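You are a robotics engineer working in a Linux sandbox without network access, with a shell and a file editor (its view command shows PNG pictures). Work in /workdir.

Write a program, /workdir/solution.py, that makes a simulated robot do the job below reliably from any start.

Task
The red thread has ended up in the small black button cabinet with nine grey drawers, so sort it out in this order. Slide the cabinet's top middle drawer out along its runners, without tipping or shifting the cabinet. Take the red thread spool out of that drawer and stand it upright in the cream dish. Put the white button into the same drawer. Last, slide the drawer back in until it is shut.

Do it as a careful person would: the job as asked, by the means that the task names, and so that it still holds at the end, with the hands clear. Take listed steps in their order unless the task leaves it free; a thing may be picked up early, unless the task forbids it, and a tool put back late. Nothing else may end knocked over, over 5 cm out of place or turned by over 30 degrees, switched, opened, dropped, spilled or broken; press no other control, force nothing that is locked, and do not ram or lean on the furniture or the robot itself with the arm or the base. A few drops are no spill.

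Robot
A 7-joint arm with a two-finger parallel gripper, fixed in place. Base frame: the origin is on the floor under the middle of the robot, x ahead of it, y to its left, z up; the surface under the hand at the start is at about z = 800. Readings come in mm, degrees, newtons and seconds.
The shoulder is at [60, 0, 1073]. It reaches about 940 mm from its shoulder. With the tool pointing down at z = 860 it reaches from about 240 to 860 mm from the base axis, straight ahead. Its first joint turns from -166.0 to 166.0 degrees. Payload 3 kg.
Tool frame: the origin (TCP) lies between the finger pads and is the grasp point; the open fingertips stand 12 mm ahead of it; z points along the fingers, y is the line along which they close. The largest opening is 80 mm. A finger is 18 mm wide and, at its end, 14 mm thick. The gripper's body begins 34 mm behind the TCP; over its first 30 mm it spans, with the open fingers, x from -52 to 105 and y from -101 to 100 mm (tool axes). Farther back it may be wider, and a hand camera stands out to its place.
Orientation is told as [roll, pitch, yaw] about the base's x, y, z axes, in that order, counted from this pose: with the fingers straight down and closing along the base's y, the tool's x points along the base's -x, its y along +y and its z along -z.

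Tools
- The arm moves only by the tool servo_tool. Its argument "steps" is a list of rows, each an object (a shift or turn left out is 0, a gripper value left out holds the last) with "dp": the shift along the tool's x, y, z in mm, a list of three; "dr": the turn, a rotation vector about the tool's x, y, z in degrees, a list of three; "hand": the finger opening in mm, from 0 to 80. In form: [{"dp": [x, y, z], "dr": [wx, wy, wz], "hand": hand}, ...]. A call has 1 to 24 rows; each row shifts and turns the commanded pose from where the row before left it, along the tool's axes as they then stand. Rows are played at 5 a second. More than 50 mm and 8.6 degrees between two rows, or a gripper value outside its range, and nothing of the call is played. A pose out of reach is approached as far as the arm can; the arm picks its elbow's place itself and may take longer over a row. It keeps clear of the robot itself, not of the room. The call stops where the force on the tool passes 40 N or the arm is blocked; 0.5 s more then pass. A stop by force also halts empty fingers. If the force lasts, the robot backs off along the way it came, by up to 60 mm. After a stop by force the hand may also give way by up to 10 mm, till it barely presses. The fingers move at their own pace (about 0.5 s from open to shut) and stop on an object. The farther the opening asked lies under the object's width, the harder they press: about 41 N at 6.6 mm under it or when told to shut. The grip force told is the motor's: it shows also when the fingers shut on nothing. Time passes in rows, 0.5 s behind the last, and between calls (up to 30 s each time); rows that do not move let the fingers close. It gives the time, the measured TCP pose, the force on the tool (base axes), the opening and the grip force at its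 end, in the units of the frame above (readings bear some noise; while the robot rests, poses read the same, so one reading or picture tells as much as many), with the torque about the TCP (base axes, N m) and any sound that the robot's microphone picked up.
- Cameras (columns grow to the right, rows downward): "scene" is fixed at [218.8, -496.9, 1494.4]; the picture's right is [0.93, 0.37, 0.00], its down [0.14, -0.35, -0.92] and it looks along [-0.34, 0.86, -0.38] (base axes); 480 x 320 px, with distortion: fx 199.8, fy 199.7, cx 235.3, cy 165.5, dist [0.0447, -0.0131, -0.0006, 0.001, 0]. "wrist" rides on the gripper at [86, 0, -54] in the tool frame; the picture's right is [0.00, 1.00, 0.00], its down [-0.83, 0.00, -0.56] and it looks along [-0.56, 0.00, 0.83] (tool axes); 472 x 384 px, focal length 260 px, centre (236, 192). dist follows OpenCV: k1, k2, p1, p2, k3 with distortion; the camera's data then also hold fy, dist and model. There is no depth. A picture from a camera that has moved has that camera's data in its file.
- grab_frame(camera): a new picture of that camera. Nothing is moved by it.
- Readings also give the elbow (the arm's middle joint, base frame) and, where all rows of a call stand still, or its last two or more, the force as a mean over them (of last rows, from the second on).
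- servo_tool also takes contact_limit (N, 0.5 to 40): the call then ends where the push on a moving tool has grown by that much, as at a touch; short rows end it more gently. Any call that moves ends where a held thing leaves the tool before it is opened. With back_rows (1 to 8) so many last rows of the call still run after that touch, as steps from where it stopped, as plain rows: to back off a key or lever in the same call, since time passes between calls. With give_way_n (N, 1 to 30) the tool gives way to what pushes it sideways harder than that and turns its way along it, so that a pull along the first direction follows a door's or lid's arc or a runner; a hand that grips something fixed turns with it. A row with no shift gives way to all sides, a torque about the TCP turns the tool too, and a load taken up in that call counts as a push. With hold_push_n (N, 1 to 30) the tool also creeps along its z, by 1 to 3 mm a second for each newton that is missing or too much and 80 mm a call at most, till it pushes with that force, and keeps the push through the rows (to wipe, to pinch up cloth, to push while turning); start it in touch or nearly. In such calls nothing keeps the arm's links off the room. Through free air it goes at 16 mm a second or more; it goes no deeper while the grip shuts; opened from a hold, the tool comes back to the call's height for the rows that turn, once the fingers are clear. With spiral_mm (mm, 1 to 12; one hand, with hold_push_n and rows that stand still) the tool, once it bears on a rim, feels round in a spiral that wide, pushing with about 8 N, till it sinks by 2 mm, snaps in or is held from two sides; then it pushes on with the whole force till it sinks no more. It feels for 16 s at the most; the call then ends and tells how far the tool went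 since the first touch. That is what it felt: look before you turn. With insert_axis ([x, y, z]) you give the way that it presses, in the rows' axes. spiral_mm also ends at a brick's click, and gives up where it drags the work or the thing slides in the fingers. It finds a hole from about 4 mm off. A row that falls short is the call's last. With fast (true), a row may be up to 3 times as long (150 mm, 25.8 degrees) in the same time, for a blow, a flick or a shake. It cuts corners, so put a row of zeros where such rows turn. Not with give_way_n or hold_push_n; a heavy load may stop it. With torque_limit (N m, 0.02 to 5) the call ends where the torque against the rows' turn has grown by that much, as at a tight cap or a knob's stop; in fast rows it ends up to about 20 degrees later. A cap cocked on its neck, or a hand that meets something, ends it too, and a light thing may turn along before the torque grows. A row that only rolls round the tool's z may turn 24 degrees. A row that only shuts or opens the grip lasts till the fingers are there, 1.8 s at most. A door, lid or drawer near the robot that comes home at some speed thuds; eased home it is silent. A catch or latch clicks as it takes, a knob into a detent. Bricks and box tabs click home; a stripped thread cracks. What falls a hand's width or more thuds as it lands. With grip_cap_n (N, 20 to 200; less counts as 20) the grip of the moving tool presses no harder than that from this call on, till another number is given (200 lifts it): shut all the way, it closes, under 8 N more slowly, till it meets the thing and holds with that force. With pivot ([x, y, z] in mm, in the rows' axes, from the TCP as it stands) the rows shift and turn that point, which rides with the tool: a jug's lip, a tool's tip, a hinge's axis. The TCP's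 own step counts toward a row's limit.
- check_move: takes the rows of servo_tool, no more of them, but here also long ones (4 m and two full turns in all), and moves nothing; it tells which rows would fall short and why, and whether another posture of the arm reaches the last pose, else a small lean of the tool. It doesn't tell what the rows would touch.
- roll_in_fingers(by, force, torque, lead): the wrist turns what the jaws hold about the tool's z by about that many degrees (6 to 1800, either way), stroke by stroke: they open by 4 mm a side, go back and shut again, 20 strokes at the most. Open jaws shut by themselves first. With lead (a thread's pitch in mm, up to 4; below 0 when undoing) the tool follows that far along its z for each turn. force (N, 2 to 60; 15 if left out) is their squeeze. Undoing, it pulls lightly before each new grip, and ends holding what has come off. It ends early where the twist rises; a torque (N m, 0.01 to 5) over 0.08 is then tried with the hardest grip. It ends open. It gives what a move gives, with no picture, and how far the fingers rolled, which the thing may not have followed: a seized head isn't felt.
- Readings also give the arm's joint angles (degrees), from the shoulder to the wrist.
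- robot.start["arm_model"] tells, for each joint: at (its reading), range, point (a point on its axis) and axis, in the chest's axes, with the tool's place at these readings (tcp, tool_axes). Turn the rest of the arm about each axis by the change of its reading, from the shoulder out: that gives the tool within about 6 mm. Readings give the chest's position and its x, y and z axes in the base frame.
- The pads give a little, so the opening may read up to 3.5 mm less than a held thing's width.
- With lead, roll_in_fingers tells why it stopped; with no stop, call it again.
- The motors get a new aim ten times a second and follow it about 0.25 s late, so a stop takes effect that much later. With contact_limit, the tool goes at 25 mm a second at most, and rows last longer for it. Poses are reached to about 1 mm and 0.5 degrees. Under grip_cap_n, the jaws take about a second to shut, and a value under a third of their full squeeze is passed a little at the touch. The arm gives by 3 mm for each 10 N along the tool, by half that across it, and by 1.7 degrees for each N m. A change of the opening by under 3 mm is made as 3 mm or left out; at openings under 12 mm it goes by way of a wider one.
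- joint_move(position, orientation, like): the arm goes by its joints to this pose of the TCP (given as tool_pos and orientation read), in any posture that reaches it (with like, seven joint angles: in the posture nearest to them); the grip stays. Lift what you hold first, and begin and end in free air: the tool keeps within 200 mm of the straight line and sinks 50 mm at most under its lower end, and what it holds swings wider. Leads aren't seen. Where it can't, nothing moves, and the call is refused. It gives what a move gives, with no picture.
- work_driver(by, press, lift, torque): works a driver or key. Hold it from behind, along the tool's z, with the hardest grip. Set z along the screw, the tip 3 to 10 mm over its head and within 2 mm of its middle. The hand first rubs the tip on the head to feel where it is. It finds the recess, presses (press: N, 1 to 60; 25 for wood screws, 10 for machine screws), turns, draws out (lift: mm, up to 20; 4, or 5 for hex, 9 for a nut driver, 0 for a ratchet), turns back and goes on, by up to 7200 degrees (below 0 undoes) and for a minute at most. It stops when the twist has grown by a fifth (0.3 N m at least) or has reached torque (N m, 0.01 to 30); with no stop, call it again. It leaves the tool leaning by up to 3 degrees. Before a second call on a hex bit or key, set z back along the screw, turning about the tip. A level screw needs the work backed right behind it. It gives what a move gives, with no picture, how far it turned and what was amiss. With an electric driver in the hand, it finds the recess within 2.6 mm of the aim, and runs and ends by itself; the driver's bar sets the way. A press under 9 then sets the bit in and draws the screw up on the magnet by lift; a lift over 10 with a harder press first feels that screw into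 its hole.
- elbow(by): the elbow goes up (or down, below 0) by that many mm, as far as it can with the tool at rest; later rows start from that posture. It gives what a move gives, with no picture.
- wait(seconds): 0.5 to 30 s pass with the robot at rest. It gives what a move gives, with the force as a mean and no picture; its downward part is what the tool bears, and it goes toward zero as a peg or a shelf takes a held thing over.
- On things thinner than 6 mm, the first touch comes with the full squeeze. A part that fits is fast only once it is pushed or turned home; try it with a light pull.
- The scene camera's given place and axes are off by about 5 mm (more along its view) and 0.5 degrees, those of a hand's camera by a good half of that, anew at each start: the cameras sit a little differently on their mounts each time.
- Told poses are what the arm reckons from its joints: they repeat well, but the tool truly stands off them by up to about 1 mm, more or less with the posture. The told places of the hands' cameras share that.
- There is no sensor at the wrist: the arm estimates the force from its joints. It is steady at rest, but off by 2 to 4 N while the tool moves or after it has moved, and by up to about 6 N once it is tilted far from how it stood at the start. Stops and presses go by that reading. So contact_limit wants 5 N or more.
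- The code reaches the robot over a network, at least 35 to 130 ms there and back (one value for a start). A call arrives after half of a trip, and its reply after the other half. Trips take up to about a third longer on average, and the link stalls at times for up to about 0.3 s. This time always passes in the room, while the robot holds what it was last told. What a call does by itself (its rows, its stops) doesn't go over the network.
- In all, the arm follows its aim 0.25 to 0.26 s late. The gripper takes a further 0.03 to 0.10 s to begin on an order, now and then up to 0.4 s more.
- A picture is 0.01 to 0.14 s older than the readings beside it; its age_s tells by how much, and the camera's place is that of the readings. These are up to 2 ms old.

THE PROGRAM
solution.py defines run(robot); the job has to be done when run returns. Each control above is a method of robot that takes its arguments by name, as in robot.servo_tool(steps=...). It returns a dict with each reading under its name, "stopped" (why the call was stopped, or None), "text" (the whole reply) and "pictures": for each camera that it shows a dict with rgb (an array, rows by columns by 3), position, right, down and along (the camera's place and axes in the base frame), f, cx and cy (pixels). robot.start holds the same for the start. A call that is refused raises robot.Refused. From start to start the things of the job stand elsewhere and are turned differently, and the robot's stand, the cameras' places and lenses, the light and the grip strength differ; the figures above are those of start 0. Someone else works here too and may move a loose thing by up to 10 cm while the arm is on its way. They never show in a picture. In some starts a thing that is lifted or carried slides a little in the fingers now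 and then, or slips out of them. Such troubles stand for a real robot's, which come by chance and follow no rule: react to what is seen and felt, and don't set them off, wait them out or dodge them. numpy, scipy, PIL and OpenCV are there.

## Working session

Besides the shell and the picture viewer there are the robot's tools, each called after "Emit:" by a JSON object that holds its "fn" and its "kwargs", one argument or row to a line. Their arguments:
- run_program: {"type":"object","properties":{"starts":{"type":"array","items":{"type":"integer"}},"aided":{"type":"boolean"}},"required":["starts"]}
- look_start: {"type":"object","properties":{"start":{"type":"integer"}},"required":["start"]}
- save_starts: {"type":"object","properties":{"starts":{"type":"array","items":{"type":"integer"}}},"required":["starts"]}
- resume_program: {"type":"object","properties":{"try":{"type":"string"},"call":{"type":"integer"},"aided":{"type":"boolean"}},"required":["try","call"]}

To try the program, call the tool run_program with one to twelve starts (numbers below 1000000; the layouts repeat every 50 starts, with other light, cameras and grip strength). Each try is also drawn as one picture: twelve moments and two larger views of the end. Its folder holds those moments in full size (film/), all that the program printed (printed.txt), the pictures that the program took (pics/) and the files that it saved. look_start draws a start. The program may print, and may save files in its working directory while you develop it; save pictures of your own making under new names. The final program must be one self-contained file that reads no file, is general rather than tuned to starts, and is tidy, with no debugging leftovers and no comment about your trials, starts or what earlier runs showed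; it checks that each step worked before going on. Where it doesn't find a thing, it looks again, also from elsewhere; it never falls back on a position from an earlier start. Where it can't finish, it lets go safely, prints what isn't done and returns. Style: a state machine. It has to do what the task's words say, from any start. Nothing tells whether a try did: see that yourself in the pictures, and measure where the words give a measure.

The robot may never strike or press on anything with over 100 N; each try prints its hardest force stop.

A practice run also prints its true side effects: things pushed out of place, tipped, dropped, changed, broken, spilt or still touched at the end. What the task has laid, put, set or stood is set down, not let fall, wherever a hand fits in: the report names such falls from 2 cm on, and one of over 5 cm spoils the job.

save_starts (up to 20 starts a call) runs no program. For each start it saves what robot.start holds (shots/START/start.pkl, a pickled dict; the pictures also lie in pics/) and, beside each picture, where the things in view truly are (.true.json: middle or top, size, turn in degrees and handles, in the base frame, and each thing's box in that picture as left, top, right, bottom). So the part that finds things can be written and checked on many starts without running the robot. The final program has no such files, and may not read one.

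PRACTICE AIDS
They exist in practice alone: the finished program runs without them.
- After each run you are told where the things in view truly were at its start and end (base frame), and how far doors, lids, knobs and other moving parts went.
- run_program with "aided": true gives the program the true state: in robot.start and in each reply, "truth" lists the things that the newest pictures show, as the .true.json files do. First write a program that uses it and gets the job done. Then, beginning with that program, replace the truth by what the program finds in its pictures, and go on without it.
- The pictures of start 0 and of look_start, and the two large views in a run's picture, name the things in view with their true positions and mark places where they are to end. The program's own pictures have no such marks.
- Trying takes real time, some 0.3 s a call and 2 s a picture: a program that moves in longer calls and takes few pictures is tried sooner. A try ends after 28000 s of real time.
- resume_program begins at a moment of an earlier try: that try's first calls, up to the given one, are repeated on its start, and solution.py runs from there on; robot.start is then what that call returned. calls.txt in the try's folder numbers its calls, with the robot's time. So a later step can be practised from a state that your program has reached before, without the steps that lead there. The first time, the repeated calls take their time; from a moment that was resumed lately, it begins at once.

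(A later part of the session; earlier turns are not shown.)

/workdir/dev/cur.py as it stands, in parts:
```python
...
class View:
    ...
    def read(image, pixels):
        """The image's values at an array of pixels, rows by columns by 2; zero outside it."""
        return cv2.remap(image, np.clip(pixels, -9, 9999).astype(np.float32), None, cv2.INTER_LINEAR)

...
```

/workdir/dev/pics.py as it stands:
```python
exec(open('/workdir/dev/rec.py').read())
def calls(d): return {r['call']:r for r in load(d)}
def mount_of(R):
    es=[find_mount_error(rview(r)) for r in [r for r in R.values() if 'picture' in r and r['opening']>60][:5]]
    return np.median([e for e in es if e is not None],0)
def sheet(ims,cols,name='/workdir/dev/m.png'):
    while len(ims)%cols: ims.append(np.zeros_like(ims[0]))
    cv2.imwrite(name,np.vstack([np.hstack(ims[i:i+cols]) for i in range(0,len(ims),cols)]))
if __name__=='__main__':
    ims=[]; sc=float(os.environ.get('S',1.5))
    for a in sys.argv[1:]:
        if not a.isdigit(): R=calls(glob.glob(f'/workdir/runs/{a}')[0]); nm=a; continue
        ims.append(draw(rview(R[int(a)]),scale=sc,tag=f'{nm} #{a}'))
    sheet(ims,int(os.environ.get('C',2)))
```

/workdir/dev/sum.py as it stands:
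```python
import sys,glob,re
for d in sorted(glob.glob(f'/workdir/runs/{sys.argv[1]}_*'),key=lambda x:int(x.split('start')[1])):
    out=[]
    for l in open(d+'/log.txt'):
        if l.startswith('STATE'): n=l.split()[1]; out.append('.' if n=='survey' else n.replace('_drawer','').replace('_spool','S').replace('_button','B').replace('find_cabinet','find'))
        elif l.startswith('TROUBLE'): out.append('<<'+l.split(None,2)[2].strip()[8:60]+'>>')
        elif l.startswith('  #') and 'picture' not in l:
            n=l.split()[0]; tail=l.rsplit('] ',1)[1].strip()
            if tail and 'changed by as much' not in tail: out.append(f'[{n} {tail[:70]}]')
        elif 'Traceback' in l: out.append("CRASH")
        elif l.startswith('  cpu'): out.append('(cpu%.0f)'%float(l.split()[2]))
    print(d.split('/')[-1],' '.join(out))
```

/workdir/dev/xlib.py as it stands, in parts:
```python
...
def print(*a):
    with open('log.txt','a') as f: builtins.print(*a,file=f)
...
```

Emit:
{"fn": "run_program", "kwargs": {
  "starts": [227,1077,1477,261,211,280,205,217]
}}

```text
start 227: the program ran to its end; ended at 144 s after 104 calls; force stops 0; side effects: none; picture: runs/040_start227/film.png
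truly, at the start (base frame, mm): top centre drawer of the button cabinet middle [230.0, 768.0, 987.0], slid to 0.0 (shut 0.0, open 115.0); button dish top [227.0, 467.0, 806.0], turned -7.0 degrees; button middle [187.0, 667.0, 802.0], turned 109.0 degrees
truly, at the end (base frame, mm): top centre drawer of the button cabinet middle [231.0, 770.0, 987.0], slid to 0.0 (shut 0.0, open 115.0); thread spool middle [226.0, 466.0, 828.0], turned -108.0 degrees; button dish top [227.0, 467.0, 806.0], turned -7.0 degrees; top right drawer of the button cabinet middle [329.0, 770.0, 987.0], slid to 0.0 (shut 0.0, open 115.0); top left drawer of the button cabinet middle [132.0, 770.0, 987.0], slid to 0.0 (shut 0.0, open 115.0); button dish middle [227.0, 467.0, 813.0], turned -7.0 degrees; middle centre drawer of the button cabinet middle [231.0, 770.0, 908.0], slid to 0.0 (shut 0.0, open 115.0); button cabinet middle [231.0, 777.0, 920.0], turned -90.0 degrees; middle right drawer of the button cabinet middle [329.0, 770.0, 908.0], slid to 0.0 (shut 0.0, open 115.0); middle left drawer of the button cabinet middle [132.0, 770.0, 908.0], slid to 0.0 (shut 0.0, open 115.0); bottom centre drawer of the button cabinet middle [231.0, 770.0, 830.0], slid to 0.0 (shut 0.0, open 115.0); button middle [450.0, 470.0, 802.0], turned -90.0 degrees; bottom right drawer of the button cabinet middle [329.0, 770.0, 830.0], slid to 0.0 (shut 0.0, open 115.0); bottom left drawer of the button cabinet middle [132.0, 770.0, 830.0], slid to 0.0 (shut 0.0, open 115.0)
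truly, parts that move: top centre drawer of the button cabinet slides from 0 (shut) to 115 (open) mm: 0 at the start, 0 to 109.1 on the way, 0 at the end; top left drawer of the button cabinet slides from 0 (shut) to 115 (open) mm: 0 at the start, 0 to 0 on the way, 0 at the end; top right drawer of the button cabinet slides from 0 (shut) to 115 (open) mm: 0 at the start, 0 to 0 on the way, 0 at the end; middle centre drawer of the button cabinet slides from 0 (shut) to 115 (open) mm: 0 at the start, 0 to 0 on the way, 0 at the end; middle left drawer of the button cabinet slides from 0 (shut) to 115 (open) mm: 0 at the start, 0 to 0 on the way, 0 at the end; middle right drawer of the button cabinet slides from 0 (shut) to 115 (open) mm: 0 at the start, 0 to 0 on the way, 0 at the end; bottom centre drawer of the button cabinet slides from 0 (shut) to 115 (open) mm: 0 at the start, 0 to 0 on the way, 0 at the end; bottom left drawer of the button cabinet slides from 0 (shut) to 115 (open) mm: 0 at the start, 0 to 0 on the way, 0 at the end
Done: the spool stands in the dish, the white button is in the drawer, and the drawer is shut.

start 1077: the program ran to its end; ended at 183 s after 134 calls; force stops 0; side effects: none; picture: runs/040_start1077/film.png
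truly, at the start (base frame, mm): top centre drawer of the button cabinet middle [230.0, 768.0, 987.0], slid to 0.0 (shut 0.0, open 115.0); button dish top [227.0, 467.0, 806.0], turned -7.0 degrees; button middle [187.0, 667.0, 802.0], turned 109.0 degrees
truly, at the end (base frame, mm): top centre drawer of the button cabinet middle [228.0, 771.0, 987.0], slid to 0.1 (shut 0.0, open 115.0); thread spool middle [224.0, 465.0, 828.0], turned -109.0 degrees; button dish top [227.0, 467.0, 806.0], turned -7.0 degrees; top right drawer of the button cabinet middle [326.0, 769.0, 987.0], slid to 0.0 (shut 0.0, open 115.0); top left drawer of the button cabinet middle [129.0, 773.0, 987.0], slid to 0.0 (shut 0.0, open 115.0); button middle [229.0, 803.0, 968.0], turned -91.0 degrees; button dish middle [227.0, 467.0, 813.0], turned -7.0 degrees; middle centre drawer of the button cabinet middle [228.0, 771.0, 908.0], slid to 0.0 (shut 0.0, open 115.0); button cabinet middle [228.0, 777.0, 920.0], turned -91.0 degrees; middle right drawer of the button cabinet middle [326.0, 769.0, 908.0], slid to 0.0 (shut 0.0, open 115.0); middle left drawer of the button cabinet middle [129.0, 773.0, 908.0], slid to 0.0 (shut 0.0, open 115.0); bottom centre drawer of the button cabinet middle [228.0, 771.0, 830.0], slid to 0.0 (shut 0.0, open 115.0); button middle [450.0, 470.0, 802.0], turned -90.0 degrees; bottom right drawer of the button cabinet middle [326.0, 769.0, 830.0], slid to 0.0 (shut 0.0, open 115.0); bottom left drawer of the button cabinet middle [129.0, 773.0, 830.0], slid to 0.0 (shut 0.0, open 115.0)
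truly, parts that move: top centre drawer of the button cabinet slides from 0 (shut) to 115 (open) mm: 0 at the start, 0 to 110.7 on the way, 0.1 at the end; top left drawer of the button cabinet slides from 0 (shut) to 115 (open) mm: 0 at the start, 0 to 0 on the way, 0 at the end; top right drawer of the button cabinet slides from 0 (shut) to 115 (open) mm: 0 at the start, 0 to 0 on the way, 0 at the end; middle centre drawer of the button cabinet slides from 0 (shut) to 115 (open) mm: 0 at the start, 0 to 0 on the way, 0 at the end; middle left drawer of the button cabinet slides from 0 (shut) to 115 (open) mm: 0 at the start, 0 to 0 on the way, 0 at the end; middle right drawer of the button cabinet slides from 0 (shut) to 115 (open) mm: 0 at the start, 0 to 0 on the way, 0 at the end; bottom centre drawer of the button cabinet slides from 0 (shut) to 115 (open) mm: 0 at the start, 0 to 0 on the way, 0 at the end; bottom left drawer of the button cabinet slides from 0 (shut) to 115 (open) mm: 0 at the start, 0 to 0 on the way, 0 at the end
Done: the spool stands in the dish, the white button is in the drawer, and the drawer is shut.

start 1477: the program ran to its end; ended at 29 s after 19 calls; force stops 0; side effects: none; picture: runs/040_start1477/film.png
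truly, at the start (base frame, mm): top centre drawer of the button cabinet middle [230.0, 768.0, 987.0], slid to 0.0 (shut 0.0, open 115.0); button dish top [227.0, 467.0, 806.0], turned -7.0 degrees; button middle [187.0, 667.0, 802.0], turned 109.0 degrees
truly, at the end (base frame, mm): top centre drawer of the button cabinet middle [230.0, 768.0, 987.0], slid to 0.0 (shut 0.0, open 115.0); thread spool middle [230.0, 745.0, 988.0], turned -90.0 degrees; button dish top [227.0, 467.0, 806.0], turned -7.0 degrees; button middle [121.0, 668.0, 802.0], turned 110.0 degrees; top right drawer of the button cabinet middle [329.0, 768.0, 987.0], slid to 0.0 (shut 0.0, open 115.0); top left drawer of the button cabinet middle [131.0, 768.0, 987.0], slid to 0.0 (shut 0.0, open 115.0); button dish middle [227.0, 467.0, 813.0], turned -7.0 degrees; middle centre drawer of the button cabinet middle [230.0, 768.0, 908.0], slid to 0.0 (shut 0.0, open 115.0); button cabinet middle [230.0, 775.0, 920.0], turned -90.0 degrees; middle right drawer of the button cabinet middle [329.0, 768.0, 908.0], slid to 0.0 (shut 0.0, open 115.0); middle left drawer of the button cabinet middle [131.0, 768.0, 908.0], slid to 0.0 (shut 0.0, open 115.0); bottom centre drawer of the button cabinet middle [230.0, 768.0, 830.0], slid to 0.0 (shut 0.0, open 115.0); button middle [450.0, 470.0, 802.0], turned -90.0 degrees; bottom right drawer of the button cabinet middle [329.0, 768.0, 830.0], slid to 0.0 (shut 0.0, open 115.0); bottom left drawer of the button cabinet middle [131.0, 768.0, 830.0], slid to 0.0 (shut 0.0, open 115.0)
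truly, parts that move: top centre drawer of the button cabinet slides from 0 (shut) to 115 (open) mm: 0 at the start, 0 to 0 on the way, 0 at the end; top right drawer of the button cabinet slides from 0 (shut) to 115 (open) mm: 0 at the start, 0 to 0 on the way, 0 at the end; top left drawer of the button cabinet slides from 0 (shut) to 115 (open) mm: 0 at the start, 0 to 0 on the way, 0 at the end; middle centre drawer of the button cabinet slides from 0 (shut) to 115 (open) mm: 0 at the start, 0 to 0 on the way, 0 at the end; middle right drawer of the button cabinet slides from 0 (shut) to 115 (open) mm: 0 at the start, 0 to 0 on the way, 0 at the end; middle left drawer of the button cabinet slides from 0 (shut) to 115 (open) mm: 0 at the start, 0 to 0 on the way, 0 at the end; bottom centre drawer of the button cabinet slides from 0 (shut) to 115 (open) mm: 0 at the start, 0 to 0 on the way, 0 at the end; bottom right drawer of the button cabinet slides from 0 (shut) to 115 (open) mm: 0 at the start, 0 to 0 on the way, 0 at the end
Stopping, as the hand does not fit in where it is needed.
Not done, or not seen to be done: standing the spool in the dish, putting the white button into the drawer.

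start 261: the program ran to its end; ended at 145 s after 108 calls; force stops 0; side effects: none; picture: runs/040_start261/film.png
truly, at the start (base frame, mm): top centre drawer of the button cabinet middle [280.0, 668.0, 987.0], slid to 0.0 (shut 0.0, open 115.0); thread spool middle [280.0, 645.0, 988.0], turned -90.0 degrees; button dish top [200.0, 472.0, 806.0], turned -106.0 degrees; top centre drawer of the button cabinet top [280.0, 652.0, 965.0], turned -90.0 degrees
truly, at the end (base frame, mm): top centre drawer of the button cabinet middle [280.0, 670.0, 987.0], slid to 0.1 (shut 0.0, open 115.0); thread spool middle [199.0, 473.0, 828.0], turned -116.0 degrees; button dish top [200.0, 472.0, 806.0], turned -106.0 degrees; top centre drawer of the button cabinet top [279.0, 653.0, 965.0], turned -90.0 degrees; top right drawer of the button cabinet middle [378.0, 669.0, 987.0], slid to 0.0 (shut 0.0, open 115.0); top left drawer of the button cabinet middle [181.0, 670.0, 987.0], slid to 0.0 (shut 0.0, open 115.0); middle centre drawer of the button cabinet middle [280.0, 670.0, 908.0], slid to 0.0 (shut 0.0, open 115.0); button dish middle [200.0, 472.0, 813.0], turned -106.0 degrees; button cabinet middle [280.0, 676.0, 920.0], turned -90.0 degrees; middle right drawer of the button cabinet middle [378.0, 669.0, 908.0], slid to 0.0 (shut 0.0, open 115.0); middle left drawer of the button cabinet middle [181.0, 670.0, 908.0], slid to 0.0 (shut 0.0, open 115.0); bottom centre drawer of the button cabinet middle [280.0, 670.0, 830.0], slid to 0.0 (shut 0.0, open 115.0); button middle [500.0, 370.0, 802.0], turned -90.0 degrees; bottom right drawer of the button cabinet middle [378.0, 669.0, 830.0], slid to 0.0 (shut 0.0, open 115.0);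 bottom left drawer of the button cabinet middle [181.0, 670.0, 830.0], slid to 0.0 (shut 0.0, open 115.0)
truly, parts that move: top centre drawer of the button cabinet slides from 0 (shut) to 115 (open) mm: 0 at the start, 0 to 110.4 on the way, 0.1 at the end; top right drawer of the button cabinet slides from 0 (shut) to 115 (open) mm: 0 at the start, 0 to 0 on the way, 0 at the end; top left drawer of the button cabinet slides from 0 (shut) to 115 (open) mm: 0 at the start, 0 to 0 on the way, 0 at the end; middle centre drawer of the button cabinet slides from 0 (shut) to 115 (open) mm: 0 at the start, 0 to 0 on the way, 0 at the end; middle right drawer of the button cabinet slides from 0 (shut) to 115 (open) mm: 0 at the start, 0 to 0 on the way, 0 at the end; middle left drawer of the button cabinet slides from 0 (shut) to 115 (open) mm: 0 at the start, 0 to 0 on the way, 0 at the end; bottom centre drawer of the button cabinet slides from 0 (shut) to 115 (open) mm: 0 at the start, 0 to 0 on the way, 0 at the end; bottom right drawer of the button cabinet slides from 0 (shut) to 115 (open) mm: 0 at the start, 0 to 0 on the way, 0 at the end
Done: the spool stands in the dish, the white button is in the drawer, and the drawer is shut.

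start 211: the program ran to its end; ended at 65 s after 40 calls; force stops 0; side effects: none; picture: runs/040_start211/film.png
truly, at the start (base frame, mm): top centre drawer of the button cabinet middle [280.0, 668.0, 987.0], slid to 0.0 (shut 0.0, open 115.0); button dish top [200.0, 472.0, 806.0], turned -106.0 degrees; button middle [159.0, 562.0, 802.0], turned 98.0 degrees; top left drawer of the button cabinet middle [181.0, 668.0, 987.0], slid to 0.0 (shut 0.0, open 115.0)
truly, at the end (base frame, mm): top centre drawer of the button cabinet middle [280.0, 668.0, 987.0], slid to 0.0 (shut 0.0, open 115.0); thread spool middle [280.0, 645.0, 988.0], turned -90.0 degrees; button dish top [200.0, 472.0, 806.0], turned -106.0 degrees; button middle [220.0, 561.0, 802.0], turned 100.0 degrees; top left drawer of the button cabinet middle [181.0, 668.0, 987.0], slid to 0.0 (shut 0.0, open 115.0); top right drawer of the button cabinet middle [379.0, 668.0, 987.0], slid to 0.0 (shut 0.0, open 115.0); middle centre drawer of the button cabinet middle [280.0, 668.0, 908.0], slid to 0.0 (shut 0.0, open 115.0); button dish middle [200.0, 472.0, 813.0], turned -106.0 degrees; button cabinet middle [280.0, 675.0, 920.0], turned -90.0 degrees; middle left drawer of the button cabinet middle [181.0, 668.0, 908.0], slid to 0.0 (shut 0.0, open 115.0); middle right drawer of the button cabinet middle [379.0, 668.0, 908.0], slid to 0.0 (shut 0.0, open 115.0); bottom centre drawer of the button cabinet middle [280.0, 668.0, 830.0], slid to 0.0 (shut 0.0, open 115.0); button middle [500.0, 370.0, 802.0], turned -90.0 degrees; bottom left drawer of the button cabinet middle [181.0, 668.0, 830.0], slid to 0.0 (shut 0.0, open 115.0); bottom right drawer of the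 button cabinet middle [379.0, 668.0, 830.0], slid to 0.0 (shut 0.0, open 115.0)
truly, parts that move: top centre drawer of the button cabinet slides from 0 (shut) to 115 (open) mm: 0 at the start, 0 to 0 on the way, 0 at the end; top left drawer of the button cabinet slides from 0 (shut) to 115 (open) mm: 0 at the start, 0 to 0 on the way, 0 at the end; top right drawer of the button cabinet slides from 0 (shut) to 115 (open) mm: 0 at the start, 0 to 0 on the way, 0 at the end; middle centre drawer of the button cabinet slides from 0 (shut) to 115 (open) mm: 0 at the start, 0 to 0 on the way, 0 at the end; middle left drawer of the button cabinet slides from 0 (shut) to 115 (open) mm: 0 at the start, 0 to 0 on the way, 0 at the end; middle right drawer of the button cabinet slides from 0 (shut) to 115 (open) mm: 0 at the start, 0 to 0 on the way, 0 at the end; bottom centre drawer of the button cabinet slides from 0 (shut) to 115 (open) mm: 0 at the start, 0 to 0 on the way, 0 at the end; bottom left drawer of the button cabinet slides from 0 (shut) to 115 (open) mm: 0 at the start, 0 to 0 on the way, 0 at the end
Stopping, as the hand does not fit in where it is needed.
Not done, or not seen to be done: standing the spool in the dish, putting the white button into the drawer.

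start 280: the program ran to its end; ended at 151 s after 108 calls; force stops 0; side effects: none; picture: runs/040_start280/film.png
truly, at the start (base frame, mm): top centre drawer of the button cabinet middle [230.0, 718.0, 987.0], slid to 0.0 (shut 0.0, open 115.0); button dish top [237.0, 434.0, 806.0], turned 19.0 degrees; button middle [118.0, 595.0, 802.0], turned -160.0 degrees; top left drawer of the button cabinet middle [131.0, 718.0, 987.0], slid to 0.0 (shut 0.0, open 115.0)
truly, at the end (base frame, mm): top centre drawer of the button cabinet middle [230.0, 722.0, 987.0], slid to 0.0 (shut 0.0, open 115.0); thread spool middle [236.0, 433.0, 828.0], turned -109.0 degrees; button dish top [237.0, 434.0, 806.0], turned 19.0 degrees; top right drawer of the button cabinet middle [328.0, 721.0, 987.0], slid to 0.0 (shut 0.0, open 115.0); top left drawer of the button cabinet middle [131.0, 722.0, 987.0], slid to 0.0 (shut 0.0, open 115.0); button dish middle [237.0, 434.0, 813.0], turned 19.0 degrees; middle centre drawer of the button cabinet middle [230.0, 722.0, 908.0], slid to 0.0 (shut 0.0, open 115.0); button cabinet middle [230.0, 728.0, 920.0], turned -90.0 degrees; middle right drawer of the button cabinet middle [328.0, 721.0, 908.0], slid to 0.0 (shut 0.0, open 115.0); middle left drawer of the button cabinet middle [131.0, 722.0, 908.0], slid to 0.0 (shut 0.0, open 115.0); bottom centre drawer of the button cabinet middle [230.0, 722.0, 830.0], slid to 0.0 (shut 0.0, open 115.0); button middle [450.0, 420.0, 802.0], turned -90.0 degrees; bottom right drawer of the button cabinet middle [328.0, 721.0, 830.0], slid to 0.0 (shut 0.0, open 115.0); bottom left drawer of the button cabinet middle [131.0, 722.0, 830.0], slid to 0.0 (shut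 0.0, open 115.0)
truly, parts that move: top centre drawer of the button cabinet slides from 0 (shut) to 115 (open) mm: 0 at the start, 0 to 109.6 on the way, 0 at the end; top left drawer of the button cabinet slides from 0 (shut) to 115 (open) mm: 0 at the start, 0 to 0 on the way, 0 at the end; top right drawer of the button cabinet slides from 0 (shut) to 115 (open) mm: 0 at the start, 0 to 0 on the way, 0 at the end; middle centre drawer of the button cabinet slides from 0 (shut) to 115 (open) mm: 0 at the start, 0 to 0 on the way, 0 at the end; middle left drawer of the button cabinet slides from 0 (shut) to 115 (open) mm: 0 at the start, 0 to 0 on the way, 0 at the end; middle right drawer of the button cabinet slides from 0 (shut) to 115 (open) mm: 0 at the start, 0 to 0 on the way, 0 at the end; bottom centre drawer of the button cabinet slides from 0 (shut) to 115 (open) mm: 0 at the start, 0 to 0 on the way, 0 at the end; bottom left drawer of the button cabinet slides from 0 (shut) to 115 (open) mm: 0 at the start, 0 to 0 on the way, 0 at the end
Done: the spool stands in the dish, the white button is in the drawer, and the drawer is shut.

start 205: the program ran to its end; ended at 145 s after 103 calls; force stops 0; side effects: none; picture: runs/040_start205/film.png
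truly, at the start (base frame, mm): top centre drawer of the button cabinet middle [230.0, 768.0, 987.0], slid to 0.0 (shut 0.0, open 115.0); button dish top [287.0, 609.0, 806.0], turned -166.0 degrees; button middle [243.0, 450.0, 802.0], turned 129.0 degrees
truly, at the end (base frame, mm): top centre drawer of the button cabinet middle [232.0, 774.0, 987.0], slid to 0.1 (shut 0.0, open 115.0); thread spool middle [287.0, 599.0, 828.0], turned -99.0 degrees; button dish top [287.0, 609.0, 806.0], turned -166.0 degrees; top right drawer of the button cabinet middle [330.0, 776.0, 987.0], slid to 0.0 (shut 0.0, open 115.0); top left drawer of the button cabinet middle [133.0, 773.0, 987.0], slid to 0.0 (shut 0.0, open 115.0); button middle [231.0, 806.0, 968.0], turned -90.0 degrees; middle centre drawer of the button cabinet middle [232.0, 775.0, 908.0], slid to 0.0 (shut 0.0, open 115.0); button dish middle [287.0, 609.0, 813.0], turned -166.0 degrees; button cabinet middle [232.0, 781.0, 920.0], turned -89.0 degrees; middle right drawer of the button cabinet middle [330.0, 776.0, 908.0], slid to 0.0 (shut 0.0, open 115.0); middle left drawer of the button cabinet middle [133.0, 773.0, 908.0], slid to 0.0 (shut 0.0, open 115.0); button middle [450.0, 470.0, 802.0], turned -90.0 degrees; bottom centre drawer of the button cabinet middle [232.0, 775.0, 830.0], slid to 0.0 (shut 0.0, open 115.0); bottom right drawer of the button cabinet middle [330.0, 776.0, 830.0], slid to 0.0 (shut 0.0, open 115.0); bottom left drawer of the button cabinet middle [133.0, 773.0, 830.0], slid to 0.0 (shut 0.0, open 115.0)
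truly, parts that move: top centre drawer of the button cabinet slides from 0 (shut) to 115 (open) mm: 0 at the start, 0 to 111.8 on the way, 0.1 at the end; top right drawer of the button cabinet slides from 0 (shut) to 115 (open) mm: 0 at the start, 0 to 0 on the way, 0 at the end; top left drawer of the button cabinet slides from 0 (shut) to 115 (open) mm: 0 at the start, 0 to 0 on the way, 0 at the end; middle centre drawer of the button cabinet slides from 0 (shut) to 115 (open) mm: 0 at the start, 0 to 0 on the way, 0 at the end; middle right drawer of the button cabinet slides from 0 (shut) to 115 (open) mm: 0 at the start, 0 to 0 on the way, 0 at the end; middle left drawer of the button cabinet slides from 0 (shut) to 115 (open) mm: 0 at the start, 0 to 0 on the way, 0 at the end; bottom centre drawer of the button cabinet slides from 0 (shut) to 115 (open) mm: 0 at the start, 0 to 0 on the way, 0 at the end; bottom right drawer of the button cabinet slides from 0 (shut) to 115 (open) mm: 0 at the start, 0 to 0 on the way, 0 at the end
Done: the spool stands in the dish, the white button is in the drawer, and the drawer is shut.

start 217: the program ran to its end; ended at 144 s after 101 calls; force stops 0; side effects: none; picture: runs/040_start217/film.png
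truly, at the start (base frame, mm): top centre drawer of the button cabinet middle [230.0, 768.0, 987.0], slid to 0.0 (shut 0.0, open 115.0); button dish top [215.0, 600.0, 806.0], turned 95.0 degrees; button middle [73.0, 644.0, 802.0], turned 53.0 degrees
truly, at the end (base frame, mm): top centre drawer of the button cabinet middle [228.0, 770.0, 987.0], slid to 0.0 (shut 0.0, open 115.0); thread spool middle [216.0, 602.0, 828.0], turned -107.0 degrees; button dish top [215.0, 600.0, 806.0], turned 95.0 degrees; top right drawer of the button cabinet middle [327.0, 769.0, 987.0], slid to 0.0 (shut 0.0, open 115.0); top left drawer of the button cabinet middle [130.0, 772.0, 987.0], slid to 0.0 (shut 0.0, open 115.0); button dish middle [215.0, 600.0, 813.0], turned 95.0 degrees; middle centre drawer of the button cabinet middle [228.0, 770.0, 908.0], slid to 0.0 (shut 0.0, open 115.0); button cabinet middle [229.0, 777.0, 920.0], turned -91.0 degrees; middle right drawer of the button cabinet middle [327.0, 769.0, 908.0], slid to 0.0 (shut 0.0, open 115.0); middle left drawer of the button cabinet middle [130.0, 772.0, 908.0], slid to 0.0 (shut 0.0, open 115.0); bottom centre drawer of the button cabinet middle [228.0, 770.0, 830.0], slid to 0.0 (shut 0.0, open 115.0); button middle [450.0, 470.0, 802.0], turned -90.0 degrees; bottom right drawer of the button cabinet middle [327.0, 769.0, 830.0], slid to 0.0 (shut 0.0, open 115.0); bottom left drawer of the button cabinet middle [130.0, 772.0, 830.0], slid to 0.0 (shut 0.0, open 115.0)
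truly, parts that move: top centre drawer of the button cabinet slides from 0 (shut) to 115 (open) mm: 0 at the start, 0 to 109.1 on the way, 0 at the end; top left drawer of the button cabinet slides from 0 (shut) to 115 (open) mm: 0 at the start, 0 to 0 on the way, 0 at the end; top right drawer of the button cabinet slides from 0 (shut) to 115 (open) mm: 0 at the start, 0 to 0 on the way, 0 at the end; middle centre drawer of the button cabinet slides from 0 (shut) to 115 (open) mm: 0 at the start, 0 to 0 on the way, 0 at the end; middle left drawer of the button cabinet slides from 0 (shut) to 115 (open) mm: 0 at the start, 0 to 0 on the way, 0 at the end; middle right drawer of the button cabinet slides from 0 (shut) to 115 (open) mm: 0 at the start, 0 to 0 on the way, 0 at the end; bottom centre drawer of the button cabinet slides from 0 (shut) to 115 (open) mm: 0 at the start, 0 to 0 on the way, 0 at the end; bottom left drawer of the button cabinet slides from 0 (shut) to 115 (open) mm: 0 at the start, 0 to 0 on the way, 0 at the end
Done: the spool stands in the dish, the white button is in the drawer, and the drawer is shut.
```

```bash
cd /workdir; python3 dev/sum.py 040 | cut -c1-260; python3 - <<'E'
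import glob,re,numpy as np
n=0
for d in sorted(glob.glob('runs/0[1-4]*')):
    try: L=open(d+'/log.txt').read().split('\n')
    except: continue
    n+=1; last=None; flag=None
    for l in L:
        if l.startswith('TROUBLE') and 'has moved' in l: flag=l.split("'")[1]
        m=re.search(r'SEEN cab .* dish \[[^\]]*\] (\[[^\]]*\]) button \[[^\]]*\] (\[[^\]]*\])',l)
        if m:
            cur=(np.array(eval(m[1]))[:2].round(),np.array(eval(m[2]))[:2].round())
            if flag and last is not None: print(d[5:],flag,'dish',last[0],cur[0],'button',last[1],cur[1],round(np.linalg.norm(last[1]-cur[1])))
            flag=None; last=cur
print(n)
E
sed -n 8,45p runs/040_start211/log.txt | cut -c1-170
```

```text
040_start205 find . pull spread . takeS standS parkS pickS standS . pickB putB . shut .
040_start211 find . pickB <<'the button was not gripped')>> . pickB <<'the button has moved')>> . pickB <<'the button has moved')>> . pickB <<'the button has moved')>> . pickB make_room <<'the hand does not fit in where it is needed')>> . pickB make_room <<'th
040_start217 find . pull spread . takeS standS parkS pickS standS . pickB putB . shut [#96 heard: thud] .
040_start227 find . pickB parkB . pull spread . takeS standS . pickB putB . shut .
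040_start261 find . pickB <<'the button has moved')>> . pull spread . takeS standS parkS pickS standS . pickB putB . shut .
040_start280 find . pickB parkB . pull spread . takeS standS . pickB putB . shut [#103 heard: thud] .
040_start1077 find . pickB [#17 stopped in row 3: the held thing left the tool; the commanded pose is ] <<'the button slipped out')>> . pickB parkB . pull spread . takeS standS . pickB <<'the button was not gripped')>> . pickB putB . shut .
040_start1477 find . pickB <<'the button has moved')>> . pickB make_room <<'the hand does not fit in where it is needed')>> . pickB make_room <<'the hand does not fit in where it is needed')>> . pickB make_room <<'the hand does not fit in where it is needed')>
013_start43 the spool has moved dish [ 72. -94.] [ 71. -95.] button [ 111. -226.] [ 110. -226.] 1
014_start14 the spool has moved dish [  78. -165.] [  77. -165.] button [  -4. -153.] [  -5. -153.] 1
014_start14 the spool has moved dish [  77. -165.] [  77. -164.] button [  -5. -153.] [  -5. -153.] 0
014_start14 the spool has moved dish [  77. -164.] [  77. -165.] button [  -5. -153.] [  -5. -153.] 0
014_start15 the spool has moved dish [   9. -164.] [  10. -164.] button [  72. -258.] [  73. -258.] 1
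014_start15 the spool has moved dish [  10. -164.] [  11. -163.] button [  73. -258.] [  74. -259.] 1
014_start15 the spool has moved dish [  11. -163.] [   9. -163.] button [  74. -259.] [  73. -258.] 1
015_start15 the spool has moved dish [   9. -161.] [   9. -161.] button [  72. -256.] [  72. -256.] 0
022_start38 the spool has moved dish [  65. -164.] [  65. -164.] button [-127. -186.] [-127. -186.] 0
022_start38 the spool has moved dish [  65. -164.] [  64. -164.] button [-127. -186.] [-128. -186.] 1
022_start38 the spool has moved dish [  64. -164.] [  65. -164.] button [-128. -186.] [-128. -186.] 0
023_start38 the spool has moved dish [  63. -163.] [  63. -163.] button [-129. -185.] [-129. -185.] 0
024_start47 the dish has moved dish [  28. -177.] [  28. -176.] button [ -63. -228.] [ -62. -227.] 1
040_start1477 the button has moved dish [  -3. -228.] [  -3. -228.] button [-43. -28.] [-109.  -26.] 66
040_start211 the button has moved dish [ -80. -123.] [ -80. -123.] button [-61. -34.] [-61. -34.] 0
040_start211 the button has moved dish [ -80. -123.] [ -80. -123.] button [-61. -34.] [-61. -34.] 0
040_start211 the button has moved dish [ -80. -123.] [ -80. -123.] button [-61. -34.] [-61. -34.] 0
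040_start261 the button has moved dish [ -80. -123.] [ -80. -123.] button [-121.  -33.] [-152. -105.] 78
102
  SEEN cab [280.7, 594.5, 800.4, -0.4] d 0.23 dish [199.9, 472.2, 806.9] [-79.9, -123.0, 6.5] button [159.2, 562.7, 802.4] [-121.3, -32.7, 2.0] spool None baskets [[[188.
STATE pick_button
  #6 servo 10.7 [147.4, 535.0, 866.6] [0, -31, 70] F [1.7, 1.4, 0.7] op 34.2 q [118, 25, -45, 142, -47, -16, 60] 
  #7 picture 
  #8 servo 11.6 [155.5, 551.8, 844.0] [0, -31, 69] F [1.2, 0.3, 1.8] op 34.2 q [113, 29, -40, 137, -47, -17, 61] 
  #9 servo 13.2 [160.5, 563.3, 823.0] [0, -31, 69] F [0.7, 1.1, 0.7] op 34.2 q [110, 34, -38, 134, -45, -18, 62] 
  #10 servo 14.2 [160.2, 564.0, 818.7] [0, -31, 69] F [0.8, 0.6, 1.3] op 34.2 q [110, 35, -38, 133, -45, -19, 62] 
  #11 servo 16.4 [160.7, 563.7, 815.2] [0, -31, 69] F [1.1, 0.8, 1.7] op 34.2 q [111, 36, -38, 133, -44, -19, 61] stopped in row 8: the force on the tool changed by as mu
  #12 servo 17.9 [160.7, 563.6, 815.2] [0, -31, 69] F [0.7, 0.5, 1.8] op 34.2 q [111, 36, -38, 133, -44, -19, 61] stopped in row 4: the force on the tool changed by as mu
  #13 servo 18.7 [160.7, 563.7, 815.2] [0, -31, 69] F [0.9, 0.7, 1.4] op 34.2 q [111, 36, -38, 133, -44, -19, 61] 
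  #14 servo 19.6 [160.6, 563.6, 815.3] [0, -31, 70] F [0.6, 0.7, 1.1] op 0.0 q [112, 36, -39, 133, -44, -20, 61] 
  #15 servo 20.6 [160.4, 563.6, 815.4] [0, -31, 70] F [0.2, 1.0, 0.7] op 34.0 q [112, 36, -39, 133, -44, -20, 61] 
  #16 servo 21.8 [148.7, 534.5, 867.2] [0, -31, 70] F [1.2, 2.1, 0.5] op 34.0 q [119, 24, -45, 142, -44, -15, 58] 
TROUBLE pick_button Trouble('the button was not gripped')
STATE survey
  #17 servo 25.1 [277.5, 411.3, 1150.9] [0, 8, 89] F [-0.7, 1.8, -0.6] op 34.0 q [62, -13, 1, 120, -4, 80, -25] 
  #18 servo 26.3 [277.6, 411.4, 1150.8] [0, 8, 89] F [-0.7, 1.9, -0.7] op 79.6 q [62, -13, 1, 120, -4, 80, -25] 
  #19 picture 
  SEEN cab [280.5, 594.5, 801.0, -0.4] d 0.0 dish [199.7, 472.1, 807.5] [-79.9, -123.0, 6.5] button [219.6, 561.0, 803.0] [-60.6, -34.0, 2.0] spool None baskets [[[188.0,
STATE pick_button
  #20 servo 30.9 [205.4, 533.5, 868.3] [0, -28, 90] F [1.4, 2.2, 1.4] op 59.6 q [53, 20, 29, 137, 56, -5, -69] 
  #21 picture 
TROUBLE pick_button Trouble('the button has moved')
STATE survey
  #22 servo 33.6 [277.1, 408.3, 1151.2] [0, 8, 89] F [0.9, 0.3, 0.0] op 59.6 q [66, -13, -2, 120, -4, 80, -24] 
  #23 servo 34.6 [277.0, 408.4, 1151.1] [0, 8, 89] F [0.5, 0.4, -0.2] op 79.6 q [65, -13, -2, 120, -4, 80, -24] 
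  #24 picture 
  SEEN cab [280.4, 594.6, 801.0, -0.5] d 0.0 dish [199.6, 472.3, 807.5] [-79.8, -123.0, 6.5] button [219.5, 561.3, 803.0] [-60.7, -33.9, 2.0] spool None baskets [[[185.0,
STATE pick_button
  #25 servo 38.4 [206.1, 534.5, 867.8] [0, -28, 89] F [0.7, -0.6, 0.7] op 59.6 q [55, 20, 27, 136, 58, -4, -70] 
  #26 picture 
TROUBLE pick_button Trouble('the button has moved')
STATE survey
  #27 servo 41.6 [277.2, 410.7, 1151.2] [0, 8, 89] F [-0.5, 0.5, 0.1] op 59.6 q [70, -13, -6, 119, -5, 80, -24] 
  #28 servo 42.6 [277.2, 410.8, 1151.3] [0, 8, 89] F [-0.4, 0.6, -0.1] op 79.6 q [70, -13, -6, 119, -5, 80, -24] 
  #29 picture 
  SEEN cab [280.4, 594.6, 801.1, -0.4] d 0.27 dish [199.6, 472.2, 807.6] [-79.9, -122.9, 6.5] button [219.4, 561.0, 803.1] [-60.7, -34.1, 2.0] spool None baskets [[[185.0
STATE pick_button
```

```bash
cd /workdir; C=3 S=1 python3 dev/pics.py 040_start211 7 19 21; sed -n 45,62p runs/040_start211/log.txt | cut -c1-170; grep -n -B1 -A3 'not gripped\|slipped' runs/040_start1077/log.txt runs/035_start271/log.txt | grep -v SEEN| cut -c1-150 | head -0;  grep -h 'SEEN\|TROUBLE' runs/040_start1077/log.txt runs/035_start271/log.txt | sed 's/ baskets.*//; s/SEEN cab.*button//' | cut -c1-120
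```

```text
STATE pick_button
  #30 servo 47.4 [194.0, 533.6, 868.9] [0, -28, 90] F [0.7, 0.6, 1.1] op 79.6 q [58, 20, 26, 136, 62, -4, -73] 
  #31 picture 
TROUBLE pick_button Trouble('the button has moved')
STATE survey
  #32 servo 49.9 [276.5, 407.9, 1150.7] [0, 8, 89] F [-0.4, 0.6, 0.7] op 79.6 q [72, -13, -8, 120, -5, 80, -23] 
  #33 picture 
  SEEN cab [280.3, 594.9, 801.2, -0.5] d 0.0 dish [199.7, 472.5, 807.7] [-79.7, -123.1, 6.5] button [219.4, 561.2, 803.2] [-60.6, -34.2, 2.0] spool None baskets [[[188.0,
STATE pick_button
STATE make_room
TROUBLE make_room Trouble('the hand does not fit in where it is needed')
STATE survey
  #34 servo 53.5 [278.8, 411.0, 1151.3] [0, 8, 90] F [-0.8, 0.3, 1.2] op 79.6 q [72, -13, -8, 119, -5, 80, -24] 
  #35 picture 
  SEEN cab [280.3, 594.8, 800.8, -0.4] d 0.16 dish [199.6, 472.4, 807.3] [-79.9, -122.9, 6.5] button [219.4, 561.4, 802.8] [-60.7, -33.9, 2.0] spool None baskets [[[185.0
STATE pick_button
STATE make_room
TROUBLE make_room Trouble('the hand does not fit in where it is needed')
   [186.5, 666.8, 801.8] [-43.2, -28.1, 2.0] spool None
TROUBLE pick_button Trouble('the button slipped out')
   [185.7, 657.2, 801.3] [-44.0, -37.7, 2.0] spool None
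   [135.4, 537.1, 801.8] [-93.4, -157.8, 2.0] spool None
   [135.1, 537.5, 801.7] [-88.9, -160.5, 2.0] spool [228.9, 654.9, 987.9] [0.0, 0.0, 1.0]
   [135.3, 537.3, 801.4] [-89.1, -160.5, 2.0] spool [222.8, 464.0, 827.4] [0.0, 0.0, 1.0]
TROUBLE pick_button Trouble('the button was not gripped')
   [110.1, 441.9, 801.4] [-112.0, -256.8, 2.0] spool [222.6, 464.0, 827.4] [0.0, 0.0, 1.0]
   None None spool [222.6, 464.0, 827.5] [0.0, 0.0, 1.0]
   None None spool [222.7, 463.9, 827.8] [0.0, 0.0, 1.0]
   [275.8, 603.6, 802.4] [-54.3, -41.8, 2.0] spool None
TROUBLE pick_button Trouble('the button was not gripped')
   [304.5, 537.8, 802.6] [-25.1, -106.9, 2.0] spool None
   [238.9, 488.4, 802.8] [-90.6, -157.0, 2.0] spool None
   [239.2, 488.5, 802.9] [-88.7, -160.1, 2.0] spool [330.3, 604.9, 989.1] [0.0, 0.0, 1.0]
   [238.8, 488.3, 802.7] [-89.0, -159.9, 2.0] spool [398.9, 441.6, 828.7] [0.0, 0.0, 1.0]
   None None spool [399.2, 441.7, 828.9] [0.0, 0.0, 1.0]
   None None spool [399.1, 441.7, 828.8] [0.0, 0.0, 1.0]
```

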